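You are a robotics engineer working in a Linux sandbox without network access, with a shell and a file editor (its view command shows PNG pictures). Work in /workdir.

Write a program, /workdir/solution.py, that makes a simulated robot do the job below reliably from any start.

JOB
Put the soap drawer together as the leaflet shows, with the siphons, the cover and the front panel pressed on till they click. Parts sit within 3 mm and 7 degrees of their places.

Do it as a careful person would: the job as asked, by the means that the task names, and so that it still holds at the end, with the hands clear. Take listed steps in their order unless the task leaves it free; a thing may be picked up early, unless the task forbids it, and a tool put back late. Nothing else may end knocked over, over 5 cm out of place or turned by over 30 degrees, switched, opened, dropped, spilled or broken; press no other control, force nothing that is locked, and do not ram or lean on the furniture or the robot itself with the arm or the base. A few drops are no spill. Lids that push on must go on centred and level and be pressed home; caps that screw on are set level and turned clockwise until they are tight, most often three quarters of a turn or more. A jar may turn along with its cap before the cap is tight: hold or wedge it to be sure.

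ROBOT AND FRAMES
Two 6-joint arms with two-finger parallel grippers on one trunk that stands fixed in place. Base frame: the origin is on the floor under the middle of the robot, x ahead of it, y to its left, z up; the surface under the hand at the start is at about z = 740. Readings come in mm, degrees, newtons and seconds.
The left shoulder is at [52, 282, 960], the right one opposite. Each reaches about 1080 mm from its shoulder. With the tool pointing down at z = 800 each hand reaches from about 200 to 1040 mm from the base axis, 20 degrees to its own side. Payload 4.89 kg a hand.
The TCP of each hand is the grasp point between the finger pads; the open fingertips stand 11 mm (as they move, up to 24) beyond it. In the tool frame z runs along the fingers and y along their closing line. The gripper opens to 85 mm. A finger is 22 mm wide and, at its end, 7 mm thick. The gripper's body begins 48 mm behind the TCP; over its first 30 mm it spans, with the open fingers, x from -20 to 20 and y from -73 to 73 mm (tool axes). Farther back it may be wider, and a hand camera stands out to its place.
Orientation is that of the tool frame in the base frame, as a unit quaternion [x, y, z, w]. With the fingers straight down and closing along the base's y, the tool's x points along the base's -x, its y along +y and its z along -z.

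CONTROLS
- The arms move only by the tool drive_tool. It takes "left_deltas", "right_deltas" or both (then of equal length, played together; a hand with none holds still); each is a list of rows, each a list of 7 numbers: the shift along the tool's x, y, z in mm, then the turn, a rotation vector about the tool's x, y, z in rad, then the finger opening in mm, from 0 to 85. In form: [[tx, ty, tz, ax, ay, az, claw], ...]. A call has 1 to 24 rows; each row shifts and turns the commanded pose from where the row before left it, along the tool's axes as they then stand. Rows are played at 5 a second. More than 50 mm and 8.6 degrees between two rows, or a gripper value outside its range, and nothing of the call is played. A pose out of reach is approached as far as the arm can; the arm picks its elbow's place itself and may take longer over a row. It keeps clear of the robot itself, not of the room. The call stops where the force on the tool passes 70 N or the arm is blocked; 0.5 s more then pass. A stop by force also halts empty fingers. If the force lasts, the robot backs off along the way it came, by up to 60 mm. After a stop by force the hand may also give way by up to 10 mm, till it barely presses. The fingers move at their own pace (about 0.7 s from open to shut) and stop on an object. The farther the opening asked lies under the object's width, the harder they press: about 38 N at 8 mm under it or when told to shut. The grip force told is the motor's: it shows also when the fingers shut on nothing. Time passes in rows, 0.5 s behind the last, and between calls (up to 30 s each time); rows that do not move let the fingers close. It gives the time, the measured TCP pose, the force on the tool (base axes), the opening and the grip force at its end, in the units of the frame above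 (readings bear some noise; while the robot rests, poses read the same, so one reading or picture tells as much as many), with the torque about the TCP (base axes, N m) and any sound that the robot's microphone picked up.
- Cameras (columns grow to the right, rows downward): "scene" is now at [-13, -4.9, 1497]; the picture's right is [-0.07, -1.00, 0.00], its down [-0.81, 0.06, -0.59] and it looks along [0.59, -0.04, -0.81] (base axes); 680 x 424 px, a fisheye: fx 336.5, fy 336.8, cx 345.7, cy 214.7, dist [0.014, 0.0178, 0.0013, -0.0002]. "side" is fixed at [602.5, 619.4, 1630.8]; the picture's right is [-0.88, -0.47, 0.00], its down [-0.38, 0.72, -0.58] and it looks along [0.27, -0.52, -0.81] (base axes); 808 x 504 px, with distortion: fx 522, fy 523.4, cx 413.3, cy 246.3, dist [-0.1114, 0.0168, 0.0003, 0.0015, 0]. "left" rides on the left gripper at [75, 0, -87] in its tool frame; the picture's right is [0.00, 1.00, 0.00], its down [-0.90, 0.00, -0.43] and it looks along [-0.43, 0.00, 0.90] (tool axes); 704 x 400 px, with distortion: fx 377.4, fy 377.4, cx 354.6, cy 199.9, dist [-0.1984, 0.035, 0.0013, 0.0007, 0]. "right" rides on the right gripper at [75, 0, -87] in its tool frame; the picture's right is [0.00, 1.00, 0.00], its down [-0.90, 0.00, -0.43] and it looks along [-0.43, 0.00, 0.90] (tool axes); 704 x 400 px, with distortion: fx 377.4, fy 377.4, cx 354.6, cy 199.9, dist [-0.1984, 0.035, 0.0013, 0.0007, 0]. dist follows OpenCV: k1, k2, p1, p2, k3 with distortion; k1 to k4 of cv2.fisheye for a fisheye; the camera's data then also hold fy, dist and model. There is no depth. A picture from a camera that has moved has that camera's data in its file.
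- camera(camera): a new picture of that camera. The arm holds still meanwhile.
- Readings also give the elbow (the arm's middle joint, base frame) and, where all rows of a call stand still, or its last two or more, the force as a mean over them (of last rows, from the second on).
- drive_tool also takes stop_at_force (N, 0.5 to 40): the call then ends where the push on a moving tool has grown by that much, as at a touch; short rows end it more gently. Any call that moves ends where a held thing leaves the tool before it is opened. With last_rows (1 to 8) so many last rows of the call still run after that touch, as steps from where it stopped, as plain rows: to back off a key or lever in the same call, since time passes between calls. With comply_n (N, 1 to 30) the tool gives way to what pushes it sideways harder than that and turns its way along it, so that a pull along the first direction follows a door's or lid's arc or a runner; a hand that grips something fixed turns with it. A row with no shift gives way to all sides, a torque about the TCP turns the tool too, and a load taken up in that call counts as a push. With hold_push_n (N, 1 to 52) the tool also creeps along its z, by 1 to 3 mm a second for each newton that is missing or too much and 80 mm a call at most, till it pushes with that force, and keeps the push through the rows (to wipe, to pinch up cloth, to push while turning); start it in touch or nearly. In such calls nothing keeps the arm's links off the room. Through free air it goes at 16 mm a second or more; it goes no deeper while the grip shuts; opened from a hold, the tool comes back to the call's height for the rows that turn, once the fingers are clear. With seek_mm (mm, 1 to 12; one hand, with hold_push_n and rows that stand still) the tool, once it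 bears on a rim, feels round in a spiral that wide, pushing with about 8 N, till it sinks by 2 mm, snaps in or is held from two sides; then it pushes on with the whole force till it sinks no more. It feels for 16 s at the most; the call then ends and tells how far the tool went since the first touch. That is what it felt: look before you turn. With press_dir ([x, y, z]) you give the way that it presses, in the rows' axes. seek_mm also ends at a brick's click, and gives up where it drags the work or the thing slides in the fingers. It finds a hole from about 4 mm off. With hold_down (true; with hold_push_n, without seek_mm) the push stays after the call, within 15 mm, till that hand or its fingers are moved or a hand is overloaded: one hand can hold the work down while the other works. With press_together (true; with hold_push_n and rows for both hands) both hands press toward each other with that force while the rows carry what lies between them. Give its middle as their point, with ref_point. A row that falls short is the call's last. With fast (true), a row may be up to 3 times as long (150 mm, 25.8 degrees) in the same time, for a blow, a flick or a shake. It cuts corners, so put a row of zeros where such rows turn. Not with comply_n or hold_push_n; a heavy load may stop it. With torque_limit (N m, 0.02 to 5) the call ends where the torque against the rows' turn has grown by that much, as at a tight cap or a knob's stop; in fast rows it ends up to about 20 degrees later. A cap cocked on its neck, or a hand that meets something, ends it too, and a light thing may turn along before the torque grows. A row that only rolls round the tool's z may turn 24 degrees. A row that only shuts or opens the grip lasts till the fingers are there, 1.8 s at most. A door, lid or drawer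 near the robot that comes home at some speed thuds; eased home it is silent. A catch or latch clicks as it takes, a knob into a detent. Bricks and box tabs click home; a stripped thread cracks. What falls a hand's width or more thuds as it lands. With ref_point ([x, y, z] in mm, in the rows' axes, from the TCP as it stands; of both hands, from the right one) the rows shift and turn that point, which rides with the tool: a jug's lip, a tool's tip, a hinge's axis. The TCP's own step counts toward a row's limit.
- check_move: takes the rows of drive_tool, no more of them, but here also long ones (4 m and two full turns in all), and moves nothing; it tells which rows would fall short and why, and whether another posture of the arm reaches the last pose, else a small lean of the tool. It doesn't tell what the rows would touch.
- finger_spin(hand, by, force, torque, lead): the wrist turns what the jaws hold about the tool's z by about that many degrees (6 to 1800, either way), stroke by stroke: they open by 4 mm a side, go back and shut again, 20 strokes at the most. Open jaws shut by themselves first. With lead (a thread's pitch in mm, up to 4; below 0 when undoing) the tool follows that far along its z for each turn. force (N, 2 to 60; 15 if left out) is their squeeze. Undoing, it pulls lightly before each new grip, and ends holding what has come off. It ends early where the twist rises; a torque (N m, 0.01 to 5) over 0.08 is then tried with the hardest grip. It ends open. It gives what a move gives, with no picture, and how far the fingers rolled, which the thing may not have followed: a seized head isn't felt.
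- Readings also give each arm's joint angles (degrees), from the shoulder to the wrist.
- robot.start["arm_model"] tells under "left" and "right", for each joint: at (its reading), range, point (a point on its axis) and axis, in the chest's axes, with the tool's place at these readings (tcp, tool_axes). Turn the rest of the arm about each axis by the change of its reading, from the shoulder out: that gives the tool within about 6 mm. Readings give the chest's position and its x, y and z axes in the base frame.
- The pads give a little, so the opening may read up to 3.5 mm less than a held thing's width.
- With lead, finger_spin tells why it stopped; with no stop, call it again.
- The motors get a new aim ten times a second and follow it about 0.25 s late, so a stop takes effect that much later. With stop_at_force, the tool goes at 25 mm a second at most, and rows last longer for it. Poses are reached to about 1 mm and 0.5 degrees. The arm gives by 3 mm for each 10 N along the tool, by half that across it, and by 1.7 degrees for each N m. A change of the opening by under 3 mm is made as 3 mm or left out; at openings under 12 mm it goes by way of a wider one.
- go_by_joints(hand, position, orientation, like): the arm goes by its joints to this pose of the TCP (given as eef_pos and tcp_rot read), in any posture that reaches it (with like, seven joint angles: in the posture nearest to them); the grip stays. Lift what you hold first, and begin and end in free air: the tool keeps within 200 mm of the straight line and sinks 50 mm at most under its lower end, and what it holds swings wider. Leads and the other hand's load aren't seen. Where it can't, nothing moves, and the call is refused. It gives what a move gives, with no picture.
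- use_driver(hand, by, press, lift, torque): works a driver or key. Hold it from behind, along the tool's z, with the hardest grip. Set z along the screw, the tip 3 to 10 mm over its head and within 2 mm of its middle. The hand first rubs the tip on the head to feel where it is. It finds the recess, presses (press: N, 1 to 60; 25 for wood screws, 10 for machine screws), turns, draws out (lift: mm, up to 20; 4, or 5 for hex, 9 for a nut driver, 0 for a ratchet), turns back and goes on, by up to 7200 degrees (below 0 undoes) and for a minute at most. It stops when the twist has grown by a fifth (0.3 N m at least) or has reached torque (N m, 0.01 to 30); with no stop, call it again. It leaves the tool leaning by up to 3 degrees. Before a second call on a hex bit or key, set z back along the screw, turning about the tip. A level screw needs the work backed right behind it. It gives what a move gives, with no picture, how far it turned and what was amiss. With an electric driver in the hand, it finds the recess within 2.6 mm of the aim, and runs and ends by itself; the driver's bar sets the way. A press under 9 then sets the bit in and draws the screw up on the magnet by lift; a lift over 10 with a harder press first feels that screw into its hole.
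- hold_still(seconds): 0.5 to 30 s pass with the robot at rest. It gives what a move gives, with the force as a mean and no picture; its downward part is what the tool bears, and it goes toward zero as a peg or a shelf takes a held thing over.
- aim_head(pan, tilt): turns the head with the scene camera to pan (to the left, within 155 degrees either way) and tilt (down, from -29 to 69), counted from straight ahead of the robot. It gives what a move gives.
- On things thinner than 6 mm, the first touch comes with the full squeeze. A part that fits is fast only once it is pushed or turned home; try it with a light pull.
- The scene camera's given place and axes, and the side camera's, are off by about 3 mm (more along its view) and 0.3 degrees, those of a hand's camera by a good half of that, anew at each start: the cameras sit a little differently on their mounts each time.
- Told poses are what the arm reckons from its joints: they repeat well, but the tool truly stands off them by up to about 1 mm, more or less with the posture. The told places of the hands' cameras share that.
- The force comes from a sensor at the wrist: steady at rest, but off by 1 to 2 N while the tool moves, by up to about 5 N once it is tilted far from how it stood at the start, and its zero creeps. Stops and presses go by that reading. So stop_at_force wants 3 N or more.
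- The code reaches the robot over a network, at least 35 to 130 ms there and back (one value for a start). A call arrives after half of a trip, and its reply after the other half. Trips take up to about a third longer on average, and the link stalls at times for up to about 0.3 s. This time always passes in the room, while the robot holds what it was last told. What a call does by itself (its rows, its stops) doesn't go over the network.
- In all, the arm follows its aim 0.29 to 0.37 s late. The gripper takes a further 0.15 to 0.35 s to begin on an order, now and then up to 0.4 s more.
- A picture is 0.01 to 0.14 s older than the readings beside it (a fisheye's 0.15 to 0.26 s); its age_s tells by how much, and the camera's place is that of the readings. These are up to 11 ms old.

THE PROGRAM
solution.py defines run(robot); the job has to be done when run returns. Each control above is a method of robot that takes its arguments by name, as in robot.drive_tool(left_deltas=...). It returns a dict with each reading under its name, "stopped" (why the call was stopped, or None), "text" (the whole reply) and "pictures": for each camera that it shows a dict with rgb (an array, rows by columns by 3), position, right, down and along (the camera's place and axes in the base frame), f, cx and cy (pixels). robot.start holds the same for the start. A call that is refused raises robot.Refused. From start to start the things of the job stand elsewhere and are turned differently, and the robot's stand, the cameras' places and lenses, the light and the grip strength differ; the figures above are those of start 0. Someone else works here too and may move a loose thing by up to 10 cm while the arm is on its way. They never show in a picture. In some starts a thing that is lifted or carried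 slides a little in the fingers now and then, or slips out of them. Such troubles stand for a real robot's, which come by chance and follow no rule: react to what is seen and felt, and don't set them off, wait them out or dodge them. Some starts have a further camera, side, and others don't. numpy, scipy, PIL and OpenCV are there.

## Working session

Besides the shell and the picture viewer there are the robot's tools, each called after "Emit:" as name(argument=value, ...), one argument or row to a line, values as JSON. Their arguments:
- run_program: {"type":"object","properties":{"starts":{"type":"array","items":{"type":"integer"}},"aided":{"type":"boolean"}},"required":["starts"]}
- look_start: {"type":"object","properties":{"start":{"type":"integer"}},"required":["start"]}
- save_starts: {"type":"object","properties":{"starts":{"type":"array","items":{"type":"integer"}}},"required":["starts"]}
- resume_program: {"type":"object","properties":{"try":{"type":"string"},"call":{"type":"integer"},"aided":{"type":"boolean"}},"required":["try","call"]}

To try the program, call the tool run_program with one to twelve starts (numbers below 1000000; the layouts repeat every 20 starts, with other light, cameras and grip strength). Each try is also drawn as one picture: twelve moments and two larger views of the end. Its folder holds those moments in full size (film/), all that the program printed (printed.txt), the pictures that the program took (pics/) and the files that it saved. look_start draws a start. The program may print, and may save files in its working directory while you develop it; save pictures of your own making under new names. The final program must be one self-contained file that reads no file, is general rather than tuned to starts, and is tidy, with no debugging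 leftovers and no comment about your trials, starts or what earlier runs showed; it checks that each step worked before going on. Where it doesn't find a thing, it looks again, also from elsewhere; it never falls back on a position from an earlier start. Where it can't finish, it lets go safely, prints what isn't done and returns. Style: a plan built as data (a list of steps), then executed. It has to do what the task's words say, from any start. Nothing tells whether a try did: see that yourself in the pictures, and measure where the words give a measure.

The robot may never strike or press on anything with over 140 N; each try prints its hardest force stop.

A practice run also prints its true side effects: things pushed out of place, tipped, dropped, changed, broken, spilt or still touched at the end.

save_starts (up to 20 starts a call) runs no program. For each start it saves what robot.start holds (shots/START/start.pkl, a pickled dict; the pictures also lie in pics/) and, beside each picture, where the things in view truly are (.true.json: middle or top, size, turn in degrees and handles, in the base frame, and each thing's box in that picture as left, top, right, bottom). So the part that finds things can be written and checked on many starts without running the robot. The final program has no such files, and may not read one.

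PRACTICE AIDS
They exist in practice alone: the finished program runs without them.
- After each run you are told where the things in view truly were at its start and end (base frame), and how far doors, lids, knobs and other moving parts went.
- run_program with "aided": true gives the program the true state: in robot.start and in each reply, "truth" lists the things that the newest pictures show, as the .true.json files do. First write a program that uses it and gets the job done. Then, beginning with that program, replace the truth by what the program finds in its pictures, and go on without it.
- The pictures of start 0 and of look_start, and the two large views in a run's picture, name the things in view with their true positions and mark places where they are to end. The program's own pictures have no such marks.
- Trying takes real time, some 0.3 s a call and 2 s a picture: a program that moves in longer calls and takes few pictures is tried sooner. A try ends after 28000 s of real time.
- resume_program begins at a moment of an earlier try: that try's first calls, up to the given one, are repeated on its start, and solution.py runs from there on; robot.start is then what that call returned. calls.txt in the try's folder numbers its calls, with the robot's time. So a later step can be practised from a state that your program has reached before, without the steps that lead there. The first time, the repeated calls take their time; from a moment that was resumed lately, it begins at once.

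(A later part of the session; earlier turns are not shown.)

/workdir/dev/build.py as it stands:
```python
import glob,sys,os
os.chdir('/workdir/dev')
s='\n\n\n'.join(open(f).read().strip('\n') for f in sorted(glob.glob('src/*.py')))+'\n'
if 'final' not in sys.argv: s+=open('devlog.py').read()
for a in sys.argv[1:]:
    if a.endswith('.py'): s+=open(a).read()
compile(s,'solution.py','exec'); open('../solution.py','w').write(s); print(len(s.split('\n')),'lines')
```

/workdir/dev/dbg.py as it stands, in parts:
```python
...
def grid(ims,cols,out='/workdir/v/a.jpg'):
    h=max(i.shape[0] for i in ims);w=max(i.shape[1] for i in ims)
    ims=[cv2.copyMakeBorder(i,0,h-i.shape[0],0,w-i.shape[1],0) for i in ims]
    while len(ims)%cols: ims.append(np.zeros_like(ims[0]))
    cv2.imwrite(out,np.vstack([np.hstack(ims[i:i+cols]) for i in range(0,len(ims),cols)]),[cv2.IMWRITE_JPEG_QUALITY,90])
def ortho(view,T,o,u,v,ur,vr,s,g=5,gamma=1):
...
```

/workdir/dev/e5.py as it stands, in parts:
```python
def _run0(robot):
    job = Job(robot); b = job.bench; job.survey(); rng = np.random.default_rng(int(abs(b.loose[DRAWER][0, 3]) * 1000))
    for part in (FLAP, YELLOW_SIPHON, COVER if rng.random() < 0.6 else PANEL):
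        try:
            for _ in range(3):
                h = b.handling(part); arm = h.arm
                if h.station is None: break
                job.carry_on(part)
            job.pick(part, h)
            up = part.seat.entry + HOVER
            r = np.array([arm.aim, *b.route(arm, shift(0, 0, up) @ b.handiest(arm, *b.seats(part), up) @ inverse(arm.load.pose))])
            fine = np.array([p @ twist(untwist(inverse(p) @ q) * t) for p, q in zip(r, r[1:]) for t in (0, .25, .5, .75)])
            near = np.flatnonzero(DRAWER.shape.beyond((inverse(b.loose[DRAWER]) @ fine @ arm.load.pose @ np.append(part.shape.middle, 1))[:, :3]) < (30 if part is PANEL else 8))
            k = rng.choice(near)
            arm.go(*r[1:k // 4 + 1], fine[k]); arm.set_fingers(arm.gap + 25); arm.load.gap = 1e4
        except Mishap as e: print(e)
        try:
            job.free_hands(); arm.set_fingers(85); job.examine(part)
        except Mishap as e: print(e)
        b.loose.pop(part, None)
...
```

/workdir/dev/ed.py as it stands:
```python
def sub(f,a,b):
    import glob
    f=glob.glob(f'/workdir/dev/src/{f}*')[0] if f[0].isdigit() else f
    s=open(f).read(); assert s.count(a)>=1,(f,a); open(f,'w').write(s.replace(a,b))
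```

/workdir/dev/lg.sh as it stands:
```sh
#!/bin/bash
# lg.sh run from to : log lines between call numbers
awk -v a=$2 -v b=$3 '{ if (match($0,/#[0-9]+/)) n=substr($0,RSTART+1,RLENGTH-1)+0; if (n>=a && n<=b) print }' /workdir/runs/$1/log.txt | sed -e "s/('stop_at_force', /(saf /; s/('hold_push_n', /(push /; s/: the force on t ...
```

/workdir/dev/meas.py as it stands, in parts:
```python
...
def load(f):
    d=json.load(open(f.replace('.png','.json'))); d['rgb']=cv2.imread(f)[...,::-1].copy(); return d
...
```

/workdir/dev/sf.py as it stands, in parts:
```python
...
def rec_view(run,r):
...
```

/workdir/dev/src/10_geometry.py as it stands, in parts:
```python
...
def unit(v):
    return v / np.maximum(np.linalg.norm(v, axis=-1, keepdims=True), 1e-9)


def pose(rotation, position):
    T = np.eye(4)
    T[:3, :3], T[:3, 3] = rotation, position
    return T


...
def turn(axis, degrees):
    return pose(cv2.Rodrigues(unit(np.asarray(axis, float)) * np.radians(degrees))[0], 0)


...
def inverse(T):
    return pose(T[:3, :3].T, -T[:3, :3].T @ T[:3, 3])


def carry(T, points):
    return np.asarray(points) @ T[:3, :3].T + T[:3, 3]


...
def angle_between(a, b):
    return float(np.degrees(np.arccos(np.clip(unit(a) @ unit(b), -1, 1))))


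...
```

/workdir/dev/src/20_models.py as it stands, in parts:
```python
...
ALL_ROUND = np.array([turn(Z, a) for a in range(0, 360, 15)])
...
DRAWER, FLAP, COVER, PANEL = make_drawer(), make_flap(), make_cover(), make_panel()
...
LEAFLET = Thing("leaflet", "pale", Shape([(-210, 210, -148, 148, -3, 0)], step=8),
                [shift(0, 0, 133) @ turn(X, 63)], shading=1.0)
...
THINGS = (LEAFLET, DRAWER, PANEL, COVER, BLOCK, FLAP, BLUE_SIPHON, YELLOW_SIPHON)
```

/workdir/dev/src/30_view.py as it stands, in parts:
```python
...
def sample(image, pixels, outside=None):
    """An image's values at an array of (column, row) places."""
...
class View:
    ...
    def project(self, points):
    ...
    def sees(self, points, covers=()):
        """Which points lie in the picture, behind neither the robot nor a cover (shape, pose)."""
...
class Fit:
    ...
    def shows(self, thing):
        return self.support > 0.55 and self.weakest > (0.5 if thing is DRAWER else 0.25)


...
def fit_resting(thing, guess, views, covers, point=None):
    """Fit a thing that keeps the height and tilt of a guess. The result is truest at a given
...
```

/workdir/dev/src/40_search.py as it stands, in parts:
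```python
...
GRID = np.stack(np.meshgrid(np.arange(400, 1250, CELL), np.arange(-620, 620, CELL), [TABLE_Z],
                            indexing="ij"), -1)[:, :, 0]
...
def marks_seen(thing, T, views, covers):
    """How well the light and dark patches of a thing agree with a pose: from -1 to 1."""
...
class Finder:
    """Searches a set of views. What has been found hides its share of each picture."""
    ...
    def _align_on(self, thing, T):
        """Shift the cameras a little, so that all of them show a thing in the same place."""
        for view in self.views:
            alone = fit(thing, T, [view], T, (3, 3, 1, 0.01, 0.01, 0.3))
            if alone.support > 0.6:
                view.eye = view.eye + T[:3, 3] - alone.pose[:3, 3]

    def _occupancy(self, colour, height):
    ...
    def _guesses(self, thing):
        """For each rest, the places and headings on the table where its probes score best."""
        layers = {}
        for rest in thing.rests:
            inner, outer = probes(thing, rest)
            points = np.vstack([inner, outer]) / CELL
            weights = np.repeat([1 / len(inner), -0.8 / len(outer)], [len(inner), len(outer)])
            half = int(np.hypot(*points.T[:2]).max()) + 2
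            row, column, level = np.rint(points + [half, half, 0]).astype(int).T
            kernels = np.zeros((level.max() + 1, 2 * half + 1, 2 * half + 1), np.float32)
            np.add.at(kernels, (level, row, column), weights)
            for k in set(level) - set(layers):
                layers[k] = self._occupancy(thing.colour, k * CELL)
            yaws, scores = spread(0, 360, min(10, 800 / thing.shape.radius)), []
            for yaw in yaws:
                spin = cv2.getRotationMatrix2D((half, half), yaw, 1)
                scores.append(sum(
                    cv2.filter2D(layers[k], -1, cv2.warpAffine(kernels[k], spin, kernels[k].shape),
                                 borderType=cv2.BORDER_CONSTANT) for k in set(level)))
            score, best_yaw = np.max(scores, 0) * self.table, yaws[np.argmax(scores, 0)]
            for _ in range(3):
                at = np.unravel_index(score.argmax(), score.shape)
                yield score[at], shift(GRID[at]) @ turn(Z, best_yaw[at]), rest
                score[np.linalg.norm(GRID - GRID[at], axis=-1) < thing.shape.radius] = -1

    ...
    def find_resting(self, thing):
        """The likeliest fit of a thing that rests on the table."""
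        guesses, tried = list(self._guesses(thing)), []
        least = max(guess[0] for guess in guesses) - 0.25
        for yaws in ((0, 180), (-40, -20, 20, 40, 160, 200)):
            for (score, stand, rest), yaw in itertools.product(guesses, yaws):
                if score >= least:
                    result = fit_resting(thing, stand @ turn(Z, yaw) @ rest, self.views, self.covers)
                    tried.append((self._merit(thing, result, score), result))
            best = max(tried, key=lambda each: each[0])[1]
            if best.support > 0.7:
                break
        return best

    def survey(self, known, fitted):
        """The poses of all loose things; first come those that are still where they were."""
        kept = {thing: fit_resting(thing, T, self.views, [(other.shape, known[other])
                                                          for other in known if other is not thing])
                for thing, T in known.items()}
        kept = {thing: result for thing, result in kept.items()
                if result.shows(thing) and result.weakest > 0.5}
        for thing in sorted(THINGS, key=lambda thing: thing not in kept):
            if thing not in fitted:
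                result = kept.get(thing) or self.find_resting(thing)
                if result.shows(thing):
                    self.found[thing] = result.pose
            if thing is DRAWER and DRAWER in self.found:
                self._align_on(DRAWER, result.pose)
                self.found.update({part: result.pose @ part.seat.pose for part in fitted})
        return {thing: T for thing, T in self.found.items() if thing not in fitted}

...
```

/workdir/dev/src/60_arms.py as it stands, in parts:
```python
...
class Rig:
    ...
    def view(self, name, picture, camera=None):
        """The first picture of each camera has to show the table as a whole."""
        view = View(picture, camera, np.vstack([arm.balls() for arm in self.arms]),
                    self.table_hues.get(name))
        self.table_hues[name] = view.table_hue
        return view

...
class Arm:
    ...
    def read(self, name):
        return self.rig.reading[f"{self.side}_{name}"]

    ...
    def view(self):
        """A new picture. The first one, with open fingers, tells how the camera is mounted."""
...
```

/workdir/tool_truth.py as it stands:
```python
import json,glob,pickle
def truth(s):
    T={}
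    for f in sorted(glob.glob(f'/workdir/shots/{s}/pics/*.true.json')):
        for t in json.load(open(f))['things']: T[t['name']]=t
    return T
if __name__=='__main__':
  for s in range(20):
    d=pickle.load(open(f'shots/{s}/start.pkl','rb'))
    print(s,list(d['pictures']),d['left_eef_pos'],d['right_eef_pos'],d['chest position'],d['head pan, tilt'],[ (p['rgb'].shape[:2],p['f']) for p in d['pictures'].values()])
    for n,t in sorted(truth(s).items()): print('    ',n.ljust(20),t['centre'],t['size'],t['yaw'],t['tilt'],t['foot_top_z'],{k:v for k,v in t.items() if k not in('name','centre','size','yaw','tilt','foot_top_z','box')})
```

Emit:
run_program(
  starts=[21,22,23,24,25,26,27,29,31,32],
  aided=true,
)

```text
start 21: the program crashed; ended at 57 s after 24 calls; force stops 0; side effects: sd flap is still touched; picture: runs/013_start21/film.png
truly, at the start (base frame, mm): soap drawer middle [765.0, -34.0, 767.0], turned 151.0 degrees; liquid flap middle [900.0, 162.0, 771.0], turned -98.0 degrees; softener siphon middle [733.0, 126.0, 755.0], turned 149.0 degrees; bleach siphon middle [881.0, 246.0, 754.0], turned 151.0 degrees; siphon cover middle [828.0, -387.0, 751.0], turned -61.0 degrees; drawer front panel middle [714.0, -345.0, 776.0], turned -164.0 degrees
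truly, at the end (base frame, mm): soap drawer middle [765.0, -34.0, 767.0], turned 151.0 degrees; liquid flap middle [900.0, 162.0, 795.0], turned -97.0 degrees; softener siphon middle [733.0, 126.0, 755.0], turned 149.0 degrees; bleach siphon middle [881.0, 246.0, 754.0], turned 151.0 degrees; siphon cover middle [828.0, -387.0, 751.0], turned -61.0 degrees; drawer front panel middle [714.0, -345.0, 776.0], turned -164.0 degrees; slotted block middle [900.0, 162.0, 749.0], turned -98.0 degrees; soap drawer leaflet middle [1114.0, -84.0, 873.0], turned -81.0 degrees
Traceback (most recent call last):
  File "solution.py", line 1655, in run
    try: _run0(robot)
         ~~~~~^^^^^^^
  File "solution.py", line 1673, in _run0
    k = rng.choice(near)
  File "numpy/random/_generator.pyx", line 869, in numpy.random._generator.Generator.choice
ValueError: a cannot be empty unless no samples are taken

start 22: the program crashed; ended at 59 s after 24 calls; force stops 0; side effects: sd flap is still touched; picture: runs/013_start22/film.png
truly, at the start (base frame, mm): soap drawer middle [831.0, -125.0, 767.0], turned -72.0 degrees; liquid flap middle [880.0, 132.0, 771.0], turned -80.0 degrees; softener siphon middle [731.0, 52.0, 755.0], turned -79.0 degrees; bleach siphon middle [711.0, 149.0, 754.0], turned -9.0 degrees; siphon cover middle [944.0, -455.0, 751.0], turned -75.0 degrees; drawer front panel middle [786.0, -382.0, 776.0], turned 140.0 degrees
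truly, at the end (base frame, mm): soap drawer middle [831.0, -125.0, 767.0], turned -72.0 degrees; liquid flap middle [880.0, 132.0, 783.0], turned -79.0 degrees; softener siphon middle [731.0, 52.0, 755.0], turned -79.0 degrees; bleach siphon middle [711.0, 149.0, 754.0], turned -9.0 degrees; siphon cover middle [944.0, -455.0, 751.0], turned -75.0 degrees; drawer front panel middle [786.0, -382.0, 776.0], turned 140.0 degrees; slotted block middle [880.0, 132.0, 749.0], turned -80.0 degrees; soap drawer leaflet middle [1085.0, -16.0, 873.0], turned -82.0 degrees
Traceback (most recent call last):
  File "solution.py", line 1655, in run
    try: _run0(robot)
         ~~~~~^^^^^^^
  File "solution.py", line 1673, in _run0
    k = rng.choice(near)
  File "numpy/random/_generator.pyx", line 869, in numpy.random._generator.Generator.choice
ValueError: a cannot be empty unless no samples are taken

start 23: the program crashed; ended at 57 s after 24 calls; force stops 0; side effects: sd flap is still touched; picture: runs/013_start23/film.png
truly, at the start (base frame, mm): soap drawer middle [643.0, -23.0, 767.0], turned -90.0 degrees; liquid flap middle [798.0, 196.0, 771.0], turned -60.0 degrees; softener siphon middle [769.0, 43.0, 755.0], turned 16.0 degrees; bleach siphon middle [788.0, 99.0, 754.0], turned -9.0 degrees; siphon cover middle [800.0, -237.0, 751.0], turned -42.0 degrees; drawer front panel middle [578.0, -289.0, 776.0], turned -164.0 degrees; slotted block middle [798.0, 196.0, 749.0], turned -60.0 degrees
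truly, at the end (base frame, mm): soap drawer middle [643.0, -23.0, 767.0], turned -90.0 degrees; liquid flap middle [798.0, 196.0, 795.0], turned -60.0 degrees; softener siphon middle [769.0, 43.0, 755.0], turned 16.0 degrees; bleach siphon middle [788.0, 99.0, 754.0], turned -9.0 degrees; siphon cover middle [800.0, -237.0, 751.0], turned -42.0 degrees; drawer front panel middle [578.0, -289.0, 776.0], turned -164.0 degrees; slotted block middle [798.0, 196.0, 749.0], turned -60.0 degrees; soap drawer leaflet middle [1023.0, -64.0, 873.0], turned -97.0 degrees
Traceback (most recent call last):
  File "solution.py", line 1655, in run
    try: _run0(robot)
         ~~~~~^^^^^^^
  File "solution.py", line 1673, in _run0
    k = rng.choice(near)
  File "numpy/random/_generator.pyx", line 869, in numpy.random._generator.Generator.choice
ValueError: a cannot be empty unless no samples are taken

start 24: the program crashed; ended at 58 s after 24 calls; force stops 0; side effects: sd flap is still touched; picture: runs/013_start24/film.png
truly, at the start (base frame, mm): soap drawer middle [740.0, -100.0, 767.0], turned 63.0 degrees; liquid flap middle [918.0, 75.0, 771.0], turned -84.0 degrees; softener siphon middle [769.0, 129.0, 755.0], turned 77.0 degrees; bleach siphon middle [842.0, 268.0, 754.0], turned 56.0 degrees; siphon cover middle [936.0, -303.0, 751.0], turned -69.0 degrees; drawer front panel middle [842.0, -353.0, 776.0], turned -176.0 degrees
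truly, at the end (base frame, mm): soap drawer middle [740.0, -100.0, 767.0], turned 63.0 degrees; liquid flap middle [918.0, 75.0, 795.0], turned -84.0 degrees; softener siphon middle [769.0, 129.0, 755.0], turned 77.0 degrees; bleach siphon middle [842.0, 268.0, 754.0], turned 56.0 degrees; siphon cover middle [936.0, -303.0, 751.0], turned -69.0 degrees; drawer front panel middle [842.0, -353.0, 776.0], turned -176.0 degrees; slotted block middle [918.0, 75.0, 749.0], turned -84.0 degrees; soap drawer leaflet middle [1134.0, -108.0, 873.0], turned -97.0 degrees
Traceback (most recent call last):
  File "solution.py", line 1655, in run
    try: _run0(robot)
         ~~~~~^^^^^^^
  File "solution.py", line 1673, in _run0
    k = rng.choice(near)
  File "numpy/random/_generator.pyx", line 869, in numpy.random._generator.Generator.choice
ValueError: a cannot be empty unless no samples are taken

start 25: the program crashed; ended at 56 s after 24 calls; force stops 0; side effects: sd flap is still touched; picture: runs/013_start25/film.png
truly, at the start (base frame, mm): soap drawer middle [675.0, 88.0, 767.0], turned 10.0 degrees; liquid flap middle [805.0, 245.0, 771.0], turned -72.0 degrees; softener siphon middle [637.0, 253.0, 755.0], turned 162.0 degrees; bleach siphon middle [563.0, 299.0, 763.0], turned -85.0 degrees; siphon cover middle [689.0, -140.0, 751.0], turned -149.0 degrees; drawer front panel middle [570.0, -92.0, 776.0], turned -168.0 degrees; slotted block middle [805.0, 245.0, 749.0], turned -72.0 degrees
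truly, at the end (base frame, mm): soap drawer middle [675.0, 88.0, 767.0], turned 10.0 degrees; liquid flap middle [805.0, 245.0, 795.0], turned -72.0 degrees; softener siphon middle [637.0, 253.0, 755.0], turned 162.0 degrees; bleach siphon middle [563.0, 299.0, 763.0], turned -85.0 degrees; siphon cover middle [689.0, -140.0, 751.0], turned -149.0 degrees; drawer front panel middle [570.0, -92.0, 776.0], turned -168.0 degrees; slotted block middle [805.0, 245.0, 749.0], turned -72.0 degrees; soap drawer leaflet middle [973.0, 136.0, 873.0], turned -89.0 degrees
Traceback (most recent call last):
  File "solution.py", line 1655, in run
    try: _run0(robot)
         ~~~~~^^^^^^^
  File "solution.py", line 1673, in _run0
    k = rng.choice(near)
  File "numpy/random/_generator.pyx", line 869, in numpy.random._generator.Generator.choice
ValueError: a cannot be empty unless no samples are taken

start 26: the program crashed; ended at 56 s after 24 calls; force stops 0; side effects: sd flap is still touched; picture: runs/013_start26/film.png
truly, at the start (base frame, mm): soap drawer middle [702.0, 104.0, 767.0], turned -123.0 degrees; liquid flap middle [716.0, 304.0, 771.0], turned -104.0 degrees; softener siphon middle [610.0, 275.0, 755.0], turned -8.0 degrees; bleach siphon middle [559.0, 367.0, 763.0], turned -90.0 degrees; siphon cover middle [704.0, -182.0, 751.0], turned 32.0 degrees; drawer front panel middle [566.0, -220.0, 776.0], turned -143.0 degrees; slotted block middle [716.0, 304.0, 749.0], turned -104.0 degrees
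truly, at the end (base frame, mm): soap drawer middle [702.0, 104.0, 767.0], turned -123.0 degrees; liquid flap middle [717.0, 304.0, 795.0], turned -103.0 degrees; softener siphon middle [610.0, 275.0, 755.0], turned -8.0 degrees; bleach siphon middle [559.0, 367.0, 763.0], turned -90.0 degrees; siphon cover middle [704.0, -182.0, 751.0], turned 32.0 degrees; drawer front panel middle [566.0, -220.0, 776.0], turned -143.0 degrees; slotted block middle [716.0, 304.0, 749.0], turned -103.0 degrees; soap drawer leaflet middle [945.0, 105.0, 873.0], turned -95.0 degrees
Traceback (most recent call last):
  File "solution.py", line 1655, in run
    try: _run0(robot)
         ~~~~~^^^^^^^
  File "solution.py", line 1673, in _run0
    k = rng.choice(near)
  File "numpy/random/_generator.pyx", line 869, in numpy.random._generator.Generator.choice
ValueError: a cannot be empty unless no samples are taken

start 27: the program crashed; ended at 56 s after 24 calls; force stops 0; side effects: sd flap is still touched; picture: runs/013_start27/film.png
truly, at the start (base frame, mm): soap drawer middle [638.0, -40.0, 767.0], turned 84.0 degrees; liquid flap middle [740.0, 170.0, 771.0], turned -75.0 degrees; softener siphon middle [616.0, 195.0, 763.0], turned -78.0 degrees; bleach siphon middle [701.0, 311.0, 754.0], turned -112.0 degrees; siphon cover middle [821.0, -270.0, 751.0], turned -167.0 degrees; drawer front panel middle [599.0, -254.0, 776.0], turned 158.0 degrees; slotted block middle [740.0, 170.0, 749.0], turned -75.0 degrees
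truly, at the end (base frame, mm): soap drawer middle [638.0, -40.0, 767.0], turned 84.0 degrees; liquid flap middle [739.0, 171.0, 795.0], turned -75.0 degrees; softener siphon middle [616.0, 195.0, 763.0], turned -78.0 degrees; bleach siphon middle [701.0, 311.0, 754.0], turned -112.0 degrees; siphon cover middle [821.0, -270.0, 751.0], turned -167.0 degrees; drawer front panel middle [599.0, -254.0, 776.0], turned 158.0 degrees; slotted block middle [740.0, 170.0, 749.0], turned -75.0 degrees; soap drawer leaflet middle [1029.0, -85.0, 873.0], turned -86.0 degrees
Traceback (most recent call last):
  File "solution.py", line 1655, in run
    try: _run0(robot)
         ~~~~~^^^^^^^
  File "solution.py", line 1673, in _run0
    k = rng.choice(near)
  File "numpy/random/_generator.pyx", line 869, in numpy.random._generator.Generator.choice
ValueError: a cannot be empty unless no samples are taken

start 29: the program crashed; ended at 57 s after 24 calls; force stops 0; side effects: sd flap is still touched; picture: runs/013_start29/film.png
truly, at the start (base frame, mm): soap drawer middle [677.0, -101.0, 767.0], turned 163.0 degrees; liquid flap middle [733.0, 55.0, 771.0], turned -104.0 degrees; softener siphon middle [606.0, 121.0, 763.0], turned -102.0 degrees; bleach siphon middle [587.0, 180.0, 754.0], turned -145.0 degrees; siphon cover middle [847.0, -319.0, 751.0], turned -74.0 degrees; drawer front panel middle [740.0, -308.0, 776.0], turned -153.0 degrees; slotted block middle [733.0, 55.0, 749.0], turned -104.0 degrees
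truly, at the end (base frame, mm): soap drawer middle [677.0, -101.0, 767.0], turned 163.0 degrees; liquid flap middle [733.0, 55.0, 783.0], turned -104.0 degrees; softener siphon middle [606.0, 121.0, 763.0], turned -102.0 degrees; bleach siphon middle [587.0, 180.0, 754.0], turned -145.0 degrees; siphon cover middle [847.0, -319.0, 751.0], turned -74.0 degrees; drawer front panel middle [740.0, -308.0, 776.0], turned -153.0 degrees; slotted block middle [733.0, 55.0, 749.0], turned -104.0 degrees; soap drawer leaflet middle [1057.0, -61.0, 873.0], turned -94.0 degrees
Traceback (most recent call last):
  File "solution.py", line 1655, in run
    try: _run0(robot)
         ~~~~~^^^^^^^
  File "solution.py", line 1673, in _run0
    k = rng.choice(near)
  File "numpy/random/_generator.pyx", line 869, in numpy.random._generator.Generator.choice
ValueError: a cannot be empty unless no samples are taken

start 31: the program crashed; ended at 58 s after 24 calls; force stops 0; side effects: sd flap is still touched; picture: runs/013_start31/film.png
truly, at the start (base frame, mm): soap drawer middle [808.0, -59.0, 767.0], turned -107.0 degrees; liquid flap middle [830.0, 175.0, 771.0], turned -96.0 degrees; softener siphon middle [651.0, 44.0, 755.0], turned -54.0 degrees; bleach siphon middle [732.0, 276.0, 763.0], turned -88.0 degrees; siphon cover middle [977.0, -350.0, 751.0], turned -81.0 degrees; drawer front panel middle [752.0, -367.0, 776.0], turned 168.0 degrees; slotted block middle [830.0, 175.0, 749.0], turned -96.0 degrees
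truly, at the end (base frame, mm): soap drawer middle [808.0, -59.0, 767.0], turned -107.0 degrees; liquid flap middle [830.0, 175.0, 795.0], turned -96.0 degrees; softener siphon middle [651.0, 44.0, 755.0], turned -54.0 degrees; bleach siphon middle [732.0, 276.0, 763.0], turned -88.0 degrees; siphon cover middle [977.0, -350.0, 751.0], turned -81.0 degrees; drawer front panel middle [752.0, -367.0, 776.0], turned 168.0 degrees; slotted block middle [830.0, 175.0, 749.0], turned -96.0 degrees; soap drawer leaflet middle [1048.0, -11.0, 873.0], turned -86.0 degrees
Traceback (most recent call last):
  File "solution.py", line 1655, in run
    try: _run0(robot)
         ~~~~~^^^^^^^
  File "solution.py", line 1673, in _run0
    k = rng.choice(near)
  File "numpy/random/_generator.pyx", line 869, in numpy.random._generator.Generator.choice
ValueError: a cannot be empty unless no samples are taken

start 32: the program crashed; ended at 57 s after 24 calls; force stops 0; side effects: sd flap is still touched; picture: runs/013_start32/film.png
truly, at the start (base frame, mm): soap drawer middle [644.0, 10.0, 767.0], turned -27.0 degrees; liquid flap middle [756.0, 197.0, 771.0], turned -88.0 degrees; softener siphon middle [662.0, 174.0, 755.0], turned -64.0 degrees; bleach siphon middle [643.0, 389.0, 754.0], turned 10.0 degrees; siphon cover middle [676.0, -287.0, 751.0], turned -94.0 degrees; drawer front panel middle [604.0, -198.0, 776.0], turned 174.0 degrees; slotted block middle [756.0, 197.0, 749.0], turned -88.0 degrees
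truly, at the end (base frame, mm): soap drawer middle [644.0, 10.0, 767.0], turned -27.0 degrees; liquid flap middle [756.0, 196.0, 795.0], turned -87.0 degrees; softener siphon middle [662.0, 174.0, 755.0], turned -64.0 degrees; bleach siphon middle [643.0, 389.0, 754.0], turned 10.0 degrees; siphon cover middle [676.0, -287.0, 751.0], turned -94.0 degrees; drawer front panel middle [604.0, -198.0, 776.0], turned 174.0 degrees; slotted block middle [756.0, 197.0, 749.0], turned -88.0 degrees; soap drawer leaflet middle [976.0, -2.0, 873.0], turned -102.0 degrees
Traceback (most recent call last):
  File "solution.py", line 1655, in run
    try: _run0(robot)
         ~~~~~^^^^^^^
  File "solution.py", line 1673, in _run0
    k = rng.choice(near)
  File "numpy/random/_generator.pyx", line 869, in numpy.random._generator.Generator.choice
ValueError: a cannot be empty unless no samples are taken
```

```bash
cd /workdir/dev && for t in leaflet drawer front cover slotted flap blue yellow; do echo -n "$t "; grep -h "find#.* $t" ../runs/013_*/log.txt | grep -o "u0[0-9./]*\|u1[0-9./]*" | tr '\n' ' '; echo; done; grep -h bare ../runs/013_*/log.txt | sort | uniq | tr '\n' ' '
```

```text
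leaflet u0.96/0.95 u0.87/0.80 u0.93/0.88 u0.72/0.65 u0.94/0.88 u0.88/0.81 u0.88/0.81 u0.96/0.94 u0.81/0.75 u0.87/0.83 
drawer u0.88/0.83 u0.88/0.87 u0.89/0.87 u0.84/0.80 u0.88/0.80 u0.87/0.80 u0.79/0.75 u0.94/0.92 u0.64/0.57 u0.85/0.82 
front u0.97/0.97 u0.95/0.93 u0.91/0.87 u0.97/0.89 u0.98/0.96 u0.94/0.92 u0.93/0.91 u0.96/0.95 u0.96/0.95 u0.97/0.96 
cover u0.92/0.89 u0.94/0.93 u0.94/0.91 u0.94/0.93 u0.94/0.92 u0.94/0.92 u0.91/0.89 u0.95/0.93 u0.94/0.94 u0.95/0.92 
slotted u0.89/0.88 u0.70/0.48 u0.91/0.90 u0.92/0.89 u0.89/0.87 u0.90/0.86 u0.90/0.89 u0.71/0.55 u0.88/0.84 u0.89/0.84 
flap u0.75/0.61 u0.71/0.63 u0.83/0.67 u0.81/0.62 u0.76/0.63 u0.74/0.60 u0.81/0.70 u0.71/0.63 u0.78/0.68 u0.80/0.71 
blue u0.98/0.97 u0.96/0.94 u0.99/0.99 u0.99/0.98 u0.95/0.93 u0.98/0.98 u0.99/0.98 u0.98/0.96 u0.95/0.92 u0.93/0.90 
yellow u0.97/0.96 u0.99/0.99 u1.00/1.00 u0.99/0.99 u1.00/1.00 u1.00/1.00 u0.96/0.96 u0.97/0.96 u0.98/0.95 u0.94/0.92 
  bare drawer 0.01   bare drawer 0.03   bare front panel 0.00   bare front panel 0.01   bare front panel 0.10 
```

```bash
cd /workdir/dev && ./lg.sh 013_start22 14 24 140 | grep -v "drawer\|siphon\|cover\|panel"; ./lg.sh 013_start31 14 14 140 | grep drawer
```

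```text
 #14 t26.6 r rows11 [499.5, -399.6, 1110.3] F [0.3, 0.6, -0.1] gap 85.2 off 0.6 
 find#14 leaflet u0.87/0.80 [1064.1 -17.6 872.3] tilt 63
 find#14 slotted block u0.70/0.48 [1111.7 167.2 749. ] tilt 0 err 234 true [880.0, 132.0, 749.0] 0
 find#14 flap u0.71/0.63 [883. 133.1 770.9] tilt 0 err 3 true [880.0, 132.0, 771.0] 0
HANDLING flap ('left', 12, 12.0, 'lean 0', 'cost 1.0', False)
 #15 t45.9 l rows2 [499.8, 399.8, 1110.0] F [0.4, -0.3, 0.0] gap 24.0 off 0.2 
 #16 t50.9 l rows21 [883.2, 134.0, 852.7] F [0.2, 0.0, 0.3] gap 24.0 off 0.8 
 fit#18 flap u0.93/0.85 d [-1.8 -1.7 -2.3 0. -0.4 2. ] at [881.2 131.4 768.6]
 #19 t52.4 l rows2 [880.3, 132.3, 844.8] F [-0.2, -0.3, 0.3] gap 24.0 off 0.9 
 #20 t55.2 l rows10 (saf 6.0) [880.4, 132.5, 803.8] F [-0.1, -0.4, 0.3] gap 24.0 off 1.1 
 fit#21 flap u0.86/0.85 d [ 2.4 0.5 -2.9 -0. -0.5 -0.4] at [882.5 131.8 768. ]
 #22 t57.1 l rows2 [880.4, 132.6, 803.8] F [0.1, -0.4, 0.5] gap 12.0 off 0.9 
 #23 t58.7 l rows4 (saf 12.0) [880.3, 132.7, 816.0] F [0.1, -0.3, -0.4] gap 12.0 off 0.7 
 fit#24 flap u0.85/0.63 d [-0.1 -0.1 0. 0.4 -0. -0.3] at [880.1 132.5 783.1]
 fit#24 flap u0.94/0.78 d [-1.9 -0. 2.5 0.5 -0.8 -0.3] at [882.1 132.9 780.6]
cpu 18.713821935
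 find#14 drawer u0.64/0.57 [809.7 -60.7 767.5] tilt 0 err 2 true [808.0, -59.0, 767.0] 0
 fit#14 drawer u0.89/0.83 d [-1.6 1.6 -0.3 0. 0. 0.1] at [811.7 -59.7 767.2]
 fit#14 drawer u0.95/0.92 d [ 1.6 1.7 0.9 0. -0. 0.3] at [810.9 -62.8 768.4]
 fit#14 drawer u0.96/0.89 d [ 1.7 1.9 0.6 0. -0. 0.4] at [811. -62.9 768.1]
 fit#14 drawer u0.93/0.86 d [-1.3 -2.6 0.6 0. -0. 0.8] at [807.7 -58.7 768.1]
 fit#14 drawer u0.92/0.83 d [-0.2 -4. -0.4 0. -0. 0.7] at [806. -59.3 767.1]
```

```bash
cd /workdir/dev && python3 - <<'EOF'
from ed import sub
sub('40','''        layers = {}
        for rest in''','''        layers, allowed = {}, self.table > 0
        if LEAFLET in self.found:
            across, _, before = carry(inverse(self.found[LEAFLET]), GRID).transpose(2, 0, 1)
            allowed &= (np.abs(across) > 250) | (before > 0)
        for rest in''')
sub('40','np.max(scores, 0) * self.table','np.max(scores, 0) * allowed')
sub('40','((0, 180), (-40, -20, 20, 40, 160, 200))','((0, 180), (-40, -20, 20, 40, 90, 160, 200))')
sub('40','if best.support > 0.7:','if best.weakest > 0.7:')
sub('40','''                result = kept.get(thing) or self.find_resting(thing)
''','''                result = kept.get(thing) or self.find_resting(thing)
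                if thing is DRAWER:
                    result = self._align_on(DRAWER, result.pose)
''')
sub('40','''                self._align_on(DRAWER, result.pose)
                self.found.update''','''                self.found.update''')
sub('40','''            if alone.support > 0.6:
                view.eye = view.eye + T[:3, 3] - alone.pose[:3, 3]
''','''            if alone.shows(thing):
                view.eye = view.eye + T[:3, 3] - alone.pose[:3, 3]
        return fit_resting(thing, T, self.views, self.covers)
''')
sub('e5.py','np.append(part.shape.middle, 1))[:, :3])','np.append(part.shape.middle, 1))[:, :3] * [1, 1, 0] + 20 * Z)')
EOF
cat > t_survey.py <<'EOF'
import sys,time; sys.argv,runs=sys.argv[:1],sys.argv[1:]
__name__='x'; exec(open('sf.py').read())
from tool_truth import truth
NM=dict(zip(THINGS,('soap drawer leaflet','soap drawer','drawer front panel','siphon cover','liquid flap','liquid flap','softener siphon','bleach siphon')))
for run in runs:
    run=run.rstrip('/').split('/')[-1]; t0=time.time()
    R=[r for r in pickle.load(open(f'../runs/{run}/fits.pkl','rb')) if r['doubt'][:2]==(3,3)][:5]; tr=truth(int(run.split('start')[1])%20)
    fd=Finder([rec_view(run,r) for r in R]); W=fd.survey({},[]); out=[]
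    for th in THINGS:
        if th not in W: out.append('MISSING '+th.name); continue
        q=fit_resting(th,W[th],fd.views,[(t.shape,T) for t,T in W.items() if t is not th]); t=tr.get(NM[th]); o='%d'%(100*q.weakest)
        if th is not LEAFLET:
            e=np.linalg.norm((carry(W[th],th.shape.middle)-t['centre'])[:2]); ax=W[th][:3,2] if t['tilt']>45 else W[th][:3,0]; per=360/len(th.twins) if t['tilt']<45 else 360
            y=(np.degrees(np.arctan2(ax[1],ax[0]))-t['yaw']-180*(th.twins is ALL_ROUND)+per/2)%per-per/2; dt=angle_between(W[th][:3,2],Z)-t['tilt']
            if e>6 or abs(y)>8 or abs(dt)>8: o+=f'!{th.name} e{e:.0f} y{y:.0f} t{dt:.0f}'
        out.append(o)
    print(run,*out,'%.0fs'%(time.time()-t0),flush=True)
EOF
export OMP_NUM_THREADS=1 OPENBLAS_NUM_THREADS=1; ls -d ../runs/013_* ../runs/009_* | xargs -n 10 -P 2 python3 t_survey.py; python3 build.py e5.py
```

```text
013_start21 96 87 96 89 94 59 97 96 23s
009_start40 84 85 95 91 90 61 87 86 25s
013_start22 91 90 92 92 97 63 93 99 24s
009_start41 97 88 94 91 95 61 96 95 22s
009_start42 95 89 93 89 95 62 90 99 23s
013_start23 87 88 86 91 94 67 97 99 24s
009_start43 89 86 92 92 95 71 97 99 19s
013_start24 93 87 89 93 94 61 98 98 22s
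009_start44 92 87 85 95 87 67 99 98 21s
013_start25 81 90 95 92 94 62 93 99 20s
009_start46 86 85 92 93 92 68 99 98 20s
013_start26 80 83 91 92 92 60 97 99 18s
013_start27 89 85 90 89 91 70 97 95 17s
009_start47 92 82 95 86 86 70 98 95 17s
013_start29 94 92 94 93 94 78 95 96 18s
009_start49 87 88 91 92 94 79 94 83 21s
013_start31 89 85 94 93 94 68 92 95 23s
009_start50 95 80 96 93 98 67 99 97 23s
013_start32 80 90 95!front panel e3 y-180 t0 92 91 71 90 92 17s
009_start51 87 82 96 92 91 64 96 99 25s
1687 lines
```

Emit:
run_program(
  starts=[22],
  aided=true,
)

```text
start 22: the program ran to its end; ended at 252 s after 117 calls; force stops 0; side effects: none; picture: runs/014_start22/film.png
truly, at the start (base frame, mm): soap drawer middle [831.0, -125.0, 767.0], turned -72.0 degrees; liquid flap middle [880.0, 132.0, 771.0], turned -80.0 degrees; softener siphon middle [731.0, 52.0, 755.0], turned -79.0 degrees; bleach siphon middle [711.0, 149.0, 754.0], turned -9.0 degrees; siphon cover middle [944.0, -455.0, 751.0], turned -75.0 degrees; drawer front panel middle [786.0, -382.0, 776.0], turned 140.0 degrees
truly, at the end (base frame, mm): soap drawer middle [831.0, -125.0, 767.0], turned -72.0 degrees; liquid flap middle [775.0, -52.0, 795.0], turned -69.0 degrees; softener siphon middle [731.0, 52.0, 755.0], turned -79.0 degrees; bleach siphon middle [918.0, -127.0, 754.0], turned -101.0 degrees; siphon cover middle [944.0, -151.0, 753.0], turned -61.0 degrees; drawer front panel middle [786.0, -382.0, 776.0], turned 140.0 degrees; soap drawer leaflet middle [1085.0, -16.0, 873.0], turned -82.0 degrees; slotted block middle [880.0, 132.0, 749.0], turned -80.0 degrees
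```

Emit:
run_program(
  starts=[21,23,24,25,26,27,29,31],
  aided=true,
)

```text
start 21: the program ran to its end; ended at 299 s after 139 calls; force stops 0; side effects: none; picture: runs/015_start21/film.png
truly, at the start (base frame, mm): soap drawer middle [765.0, -34.0, 767.0], turned 151.0 degrees; liquid flap middle [900.0, 162.0, 771.0], turned -98.0 degrees; softener siphon middle [733.0, 126.0, 755.0], turned 149.0 degrees; bleach siphon middle [881.0, 246.0, 754.0], turned 151.0 degrees; siphon cover middle [828.0, -387.0, 751.0], turned -61.0 degrees; drawer front panel middle [714.0, -345.0, 776.0], turned -164.0 degrees
truly, at the end (base frame, mm): soap drawer middle [765.0, -34.0, 767.0], turned 151.0 degrees; liquid flap middle [804.0, -24.0, 798.0], turned -38.0 degrees; softener siphon middle [733.0, 126.0, 755.0], turned 149.0 degrees; bleach siphon middle [686.0, -21.0, 771.0], turned 40.0 degrees; siphon cover middle [678.0, -112.0, 751.0], turned -33.0 degrees; drawer front panel middle [714.0, -345.0, 776.0], turned -164.0 degrees; slotted block middle [899.0, 161.0, 749.0], turned -96.0 degrees; soap drawer leaflet middle [1114.0, -84.0, 873.0], turned -81.0 degrees

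start 23: the program ran to its end; ended at 274 s after 126 calls; force stops 0; side effects: none; picture: runs/015_start23/film.png
truly, at the start (base frame, mm): soap drawer middle [643.0, -23.0, 767.0], turned -90.0 degrees; liquid flap middle [798.0, 196.0, 771.0], turned -60.0 degrees; softener siphon middle [769.0, 43.0, 755.0], turned 16.0 degrees; bleach siphon middle [788.0, 99.0, 754.0], turned -9.0 degrees; siphon cover middle [800.0, -237.0, 751.0], turned -42.0 degrees; drawer front panel middle [578.0, -289.0, 776.0], turned -164.0 degrees; slotted block middle [798.0, 196.0, 749.0], turned -60.0 degrees
truly, at the end (base frame, mm): soap drawer middle [643.0, -23.0, 767.0], turned -90.0 degrees; liquid flap middle [615.0, 10.0, 769.0], turned -90.0 degrees; softener siphon middle [769.0, 43.0, 755.0], turned 16.0 degrees; bleach siphon middle [670.0, -98.0, 771.0], turned -168.0 degrees; siphon cover middle [670.0, -69.0, 802.0], turned -89.0 degrees; drawer front panel middle [578.0, -289.0, 776.0], turned -164.0 degrees; slotted block middle [798.0, 196.0, 749.0], turned -60.0 degrees; soap drawer leaflet middle [1023.0, -64.0, 873.0], turned -97.0 degrees

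start 24: the program ran to its end; ended at 260 s after 121 calls; force stops 0; side effects: none; picture: runs/015_start24/film.png
truly, at the start (base frame, mm): soap drawer middle [740.0, -100.0, 767.0], turned 63.0 degrees; liquid flap middle [918.0, 75.0, 771.0], turned -84.0 degrees; softener siphon middle [769.0, 129.0, 755.0], turned 77.0 degrees; bleach siphon middle [842.0, 268.0, 754.0], turned 56.0 degrees; siphon cover middle [936.0, -303.0, 751.0], turned -69.0 degrees; drawer front panel middle [842.0, -353.0, 776.0], turned -176.0 degrees
truly, at the end (base frame, mm): soap drawer middle [740.0, -100.0, 767.0], turned 63.0 degrees; liquid flap middle [749.0, -136.0, 796.0], turned -107.0 degrees; softener siphon middle [769.0, 129.0, 755.0], turned 77.0 degrees; bleach siphon middle [765.0, -16.0, 769.0], turned -107.0 degrees; siphon cover middle [771.0, -58.0, 804.0], turned -114.0 degrees; drawer front panel middle [842.0, -353.0, 776.0], turned -176.0 degrees; slotted block middle [918.0, 75.0, 749.0], turned -84.0 degrees; soap drawer leaflet middle [1134.0, -108.0, 873.0], turned -97.0 degrees

start 25: the program ran to its end; ended at 205 s after 100 calls; force stops 0; side effects: none; picture: runs/015_start25/film.png
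truly, at the start (base frame, mm): soap drawer middle [675.0, 88.0, 767.0], turned 10.0 degrees; liquid flap middle [805.0, 245.0, 771.0], turned -72.0 degrees; softener siphon middle [637.0, 253.0, 755.0], turned 162.0 degrees; bleach siphon middle [563.0, 299.0, 763.0], turned -85.0 degrees; siphon cover middle [689.0, -140.0, 751.0], turned -149.0 degrees; drawer front panel middle [570.0, -92.0, 776.0], turned -168.0 degrees; slotted block middle [805.0, 245.0, 749.0], turned -72.0 degrees
truly, at the end (base frame, mm): soap drawer middle [675.0, 88.0, 767.0], turned 10.0 degrees; liquid flap middle [662.0, 58.0, 758.0], turned 106.0 degrees; softener siphon middle [637.0, 253.0, 755.0], turned 162.0 degrees; bleach siphon middle [744.0, 128.0, 771.0], turned -110.0 degrees; siphon cover middle [715.0, 122.0, 802.0], turned -170.0 degrees; drawer front panel middle [570.0, -92.0, 776.0], turned -168.0 degrees; soap drawer leaflet middle [973.0, 136.0, 873.0], turned -89.0 degrees; slotted block middle [805.0, 245.0, 749.0], turned -72.0 degrees

start 26: the program ran to its end; ended at 218 s after 104 calls; force stops 0; side effects: none; picture: runs/015_start26/film.png
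truly, at the start (base frame, mm): soap drawer middle [702.0, 104.0, 767.0], turned -123.0 degrees; liquid flap middle [716.0, 304.0, 771.0], turned -104.0 degrees; softener siphon middle [610.0, 275.0, 755.0], turned -8.0 degrees; bleach siphon middle [559.0, 367.0, 763.0], turned -90.0 degrees; siphon cover middle [704.0, -182.0, 751.0], turned 32.0 degrees; drawer front panel middle [566.0, -220.0, 776.0], turned -143.0 degrees; slotted block middle [716.0, 304.0, 749.0], turned -104.0 degrees
truly, at the end (base frame, mm): soap drawer middle [702.0, 104.0, 767.0], turned -123.0 degrees; liquid flap middle [698.0, 147.0, 769.0], turned -123.0 degrees; softener siphon middle [610.0, 275.0, 755.0], turned -8.0 degrees; bleach siphon middle [685.0, 26.0, 771.0], turned -97.0 degrees; siphon cover middle [701.0, 51.0, 802.0], turned 57.0 degrees; drawer front panel middle [566.0, -220.0, 776.0], turned -143.0 degrees; soap drawer leaflet middle [945.0, 105.0, 873.0], turned -95.0 degrees; slotted block middle [716.0, 304.0, 749.0], turned -104.0 degrees

start 27: the program ran to its end; ended at 264 s after 122 calls; force stops 0; side effects: none; picture: runs/015_start27/film.png
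truly, at the start (base frame, mm): soap drawer middle [638.0, -40.0, 767.0], turned 84.0 degrees; liquid flap middle [740.0, 170.0, 771.0], turned -75.0 degrees; softener siphon middle [616.0, 195.0, 763.0], turned -78.0 degrees; bleach siphon middle [701.0, 311.0, 754.0], turned -112.0 degrees; siphon cover middle [821.0, -270.0, 751.0], turned -167.0 degrees; drawer front panel middle [599.0, -254.0, 776.0], turned 158.0 degrees; slotted block middle [740.0, 170.0, 749.0], turned -75.0 degrees
truly, at the end (base frame, mm): soap drawer middle [638.0, -40.0, 767.0], turned 84.0 degrees; liquid flap middle [658.0, -75.0, 795.0], turned -91.0 degrees; softener siphon middle [616.0, 195.0, 763.0], turned -78.0 degrees; bleach siphon middle [628.0, 49.0, 769.0], turned 28.0 degrees; siphon cover middle [673.0, -3.0, 762.0], turned -96.0 degrees; drawer front panel middle [599.0, -254.0, 776.0], turned 158.0 degrees; slotted block middle [740.0, 170.0, 749.0], turned -75.0 degrees; soap drawer leaflet middle [1029.0, -85.0, 873.0], turned -86.0 degrees

start 29: the program ran to its end; ended at 239 s after 114 calls; force stops 0; side effects: none; picture: runs/015_start29/film.png
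truly, at the start (base frame, mm): soap drawer middle [677.0, -101.0, 767.0], turned 163.0 degrees; liquid flap middle [733.0, 55.0, 771.0], turned -104.0 degrees; softener siphon middle [606.0, 121.0, 763.0], turned -102.0 degrees; bleach siphon middle [587.0, 180.0, 754.0], turned -145.0 degrees; siphon cover middle [847.0, -319.0, 751.0], turned -74.0 degrees; drawer front panel middle [740.0, -308.0, 776.0], turned -153.0 degrees; slotted block middle [733.0, 55.0, 749.0], turned -104.0 degrees
truly, at the end (base frame, mm): soap drawer middle [677.0, -101.0, 767.0], turned 163.0 degrees; liquid flap middle [734.0, 55.0, 771.0], turned -104.0 degrees; softener siphon middle [606.0, 121.0, 763.0], turned -102.0 degrees; bleach siphon middle [436.0, -118.0, 757.0], turned -169.0 degrees; siphon cover middle [630.0, -139.0, 802.0], turned -19.0 degrees; drawer front panel middle [740.0, -308.0, 776.0], turned -153.0 degrees; slotted block middle [733.0, 55.0, 749.0], turned -104.0 degrees; soap drawer leaflet middle [1057.0, -61.0, 873.0], turned -94.0 degrees
the flap has slipped out of the fingers

start 31: the program ran to its end; ended at 141 s after 61 calls; force stops 0; side effects: none; picture: runs/015_start31/film.png
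truly, at the start (base frame, mm): soap drawer middle [808.0, -59.0, 767.0], turned -107.0 degrees; liquid flap middle [830.0, 175.0, 771.0], turned -96.0 degrees; softener siphon middle [651.0, 44.0, 755.0], turned -54.0 degrees; bleach siphon middle [732.0, 276.0, 763.0], turned -88.0 degrees; siphon cover middle [977.0, -350.0, 751.0], turned -81.0 degrees; drawer front panel middle [752.0, -367.0, 776.0], turned 168.0 degrees; slotted block middle [830.0, 175.0, 749.0], turned -96.0 degrees
truly, at the end (base frame, mm): soap drawer middle [808.0, -59.0, 767.0], turned -107.0 degrees; liquid flap middle [792.0, -19.0, 769.0], turned -107.0 degrees; softener siphon middle [651.0, 44.0, 755.0], turned -54.0 degrees; bleach siphon middle [798.0, -146.0, 768.0], turned -126.0 degrees; siphon cover middle [977.0, -350.0, 751.0], turned -81.0 degrees; drawer front panel middle [752.0, -367.0, 776.0], turned 168.0 degrees; soap drawer leaflet middle [1048.0, -11.0, 873.0], turned -86.0 degrees; slotted block middle [830.0, 175.0, 749.0], turned -96.0 degrees
the left arm has no free way
the left arm has no free way
the left arm has no free way
```

```bash
cd /workdir/dev && cat > /tmp/t2.py <<'EOF'
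import sys; sys.argv=sys.argv[:1]; __name__='x'; exec(open('sf.py').read())
run='013_start32'
R=[r for r in pickle.load(open(f'../runs/{run}/fits.pkl','rb')) if r['doubt'][:2]==(3,3)][:5]
fd=Finder([rec_view(run,r) for r in R]); W=fd.survey({},[]); T=W[PANEL]@turn(Z,180)
for P in (T,W[PANEL]):
  print(marks_seen(PANEL,P,fd.views,[]))
  for pts,c,w in PANEL.marks:
    p=carry(P,pts); print(w,[(int((s:=v.sees(p,[(PANEL.shape,P)])).sum()),round(float(sample(v.level,v.project(p))[s].mean()),2) if s.any() else 0) for v in fd.views])
ims=[]
for v in fd.views:
    c=v.project(carry(T,PANEL.shape.middle)); ims.append(cv2.resize(cv2.getRectSubPix(v.rgb[...,::-1].astype(np.uint8),(100,60) if v.fisheye else (200,120),tuple(map(float,c))),(400,240)))
grid(ims,3)
EOF
python3 /tmp/t2.py
```

```text
-0.009491965
1.0 [(69, -0.78), (69, -0.2), (62, 0.08), (69, -0.01), (0, 0)]
-0.6 [(46, 0.21), (46, 0.15), (21, 0.19), (46, 0.18), (0, 0)]
-0.4 [(0, 0), (0, 0), (0, 0), (0, 0), (12, -0.15)]
0.22552405
1.0 [(0, 0), (0, 0), (0, 0), (0, 0), (69, -0.5)]
-0.6 [(0, 0), (0, 0), (0, 0), (0, 0), (46, -0.16)]
-0.4 [(12, -0.42), (12, -0.03), (8, 0.12), (12, 0.1), (0, 0)]
```

View /workdir/v/a.jpg

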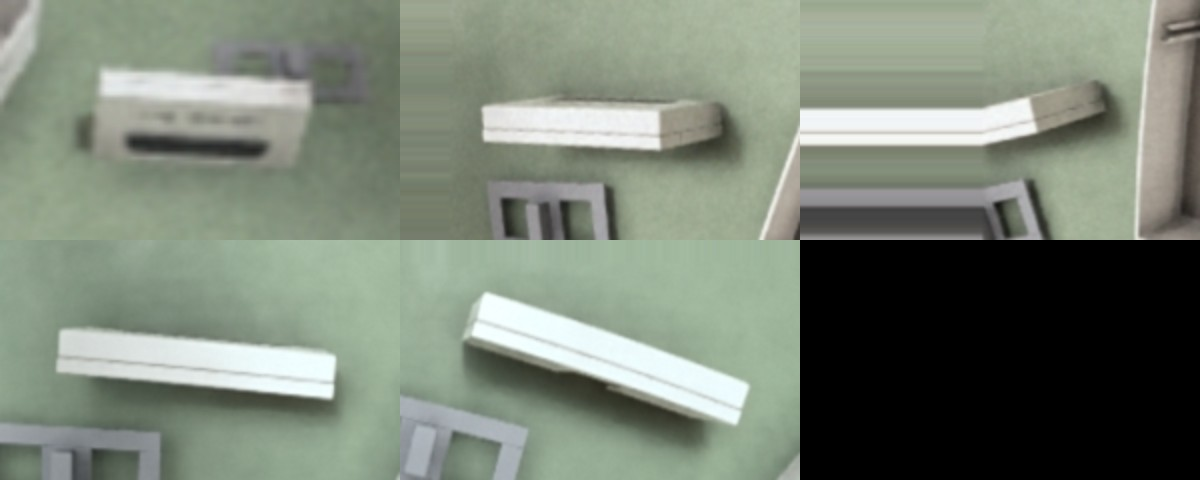

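```bash
cd /workdir/dev && grep -B3 MISHAP ../runs/015_start31/log.txt | cut -c1-110; cat > /tmp/t2.py <<'EOF'
import sys; sys.argv=sys.argv[:1]; __name__='x'; exec(open('sf.py').read())
run='012_start40'; ims=[]
R=[r for r in pickle.load(open(f'../runs/{run}/fits.pkl','rb')) if r['thing']=='front panel']
C=[]
for run in ['012_start40','012_start49','009_start50','009_start41','009_start47','009_start51','008_start8','008_start0']:
  try: C+=[(unit(carry(inverse(r['pose']),r['eye'])-[0,0,36])[0],run,r) for r in pickle.load(open(f'../runs/{run}/fits.pkl','rb')) if r['thing']=='front panel']
  except Exception as e: print(e)
C.sort(key=lambda c:c[0])
for c,run,r in (C[0],C[6],C[12],C[-1]):
    print(c,run,r['tag']); v=rec_view(run,r); s=np.sign(c)
    ims.append(ortho(v,r['pose'],[s*11.8,0,0],Y,Z,(-80,80),(-5,77),3,10))
grid(ims,2)
EOF
python3 /tmp/t2.py
```

```text
  #59 t135.1 l rows2 [802.6, -146.4, 869.9] F [-0.5, -0.9, -0.4] gap 39.6 off 0.8 
  #60 t138.6 l rows9 [797.2, -141.2, 969.4] F [0.8, 0.0, -1.2] gap 39.6 off 0.6 
  #61 t140.5 l rows2 [797.3, -140.9, 969.2] F [1.0, -0.2, -1.2] gap 84.8 off 0.3 
MISHAP#61 the left arm has no free way
HANDLING front panel ('right', 23.6, 12.0, 'lean 0', 'cost 1.3', False)
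MISHAP#61 the left arm has no free way
MISHAP#61 the left arm has no free way
-0.06452829507117082 012_start40 (194, 'right')
-0.01915992154485885 012_start40 (260, 'right')
-0.009800217731770219 012_start40 (263, 'right')
0.992216055833379 012_start40 (181, 'right')
```

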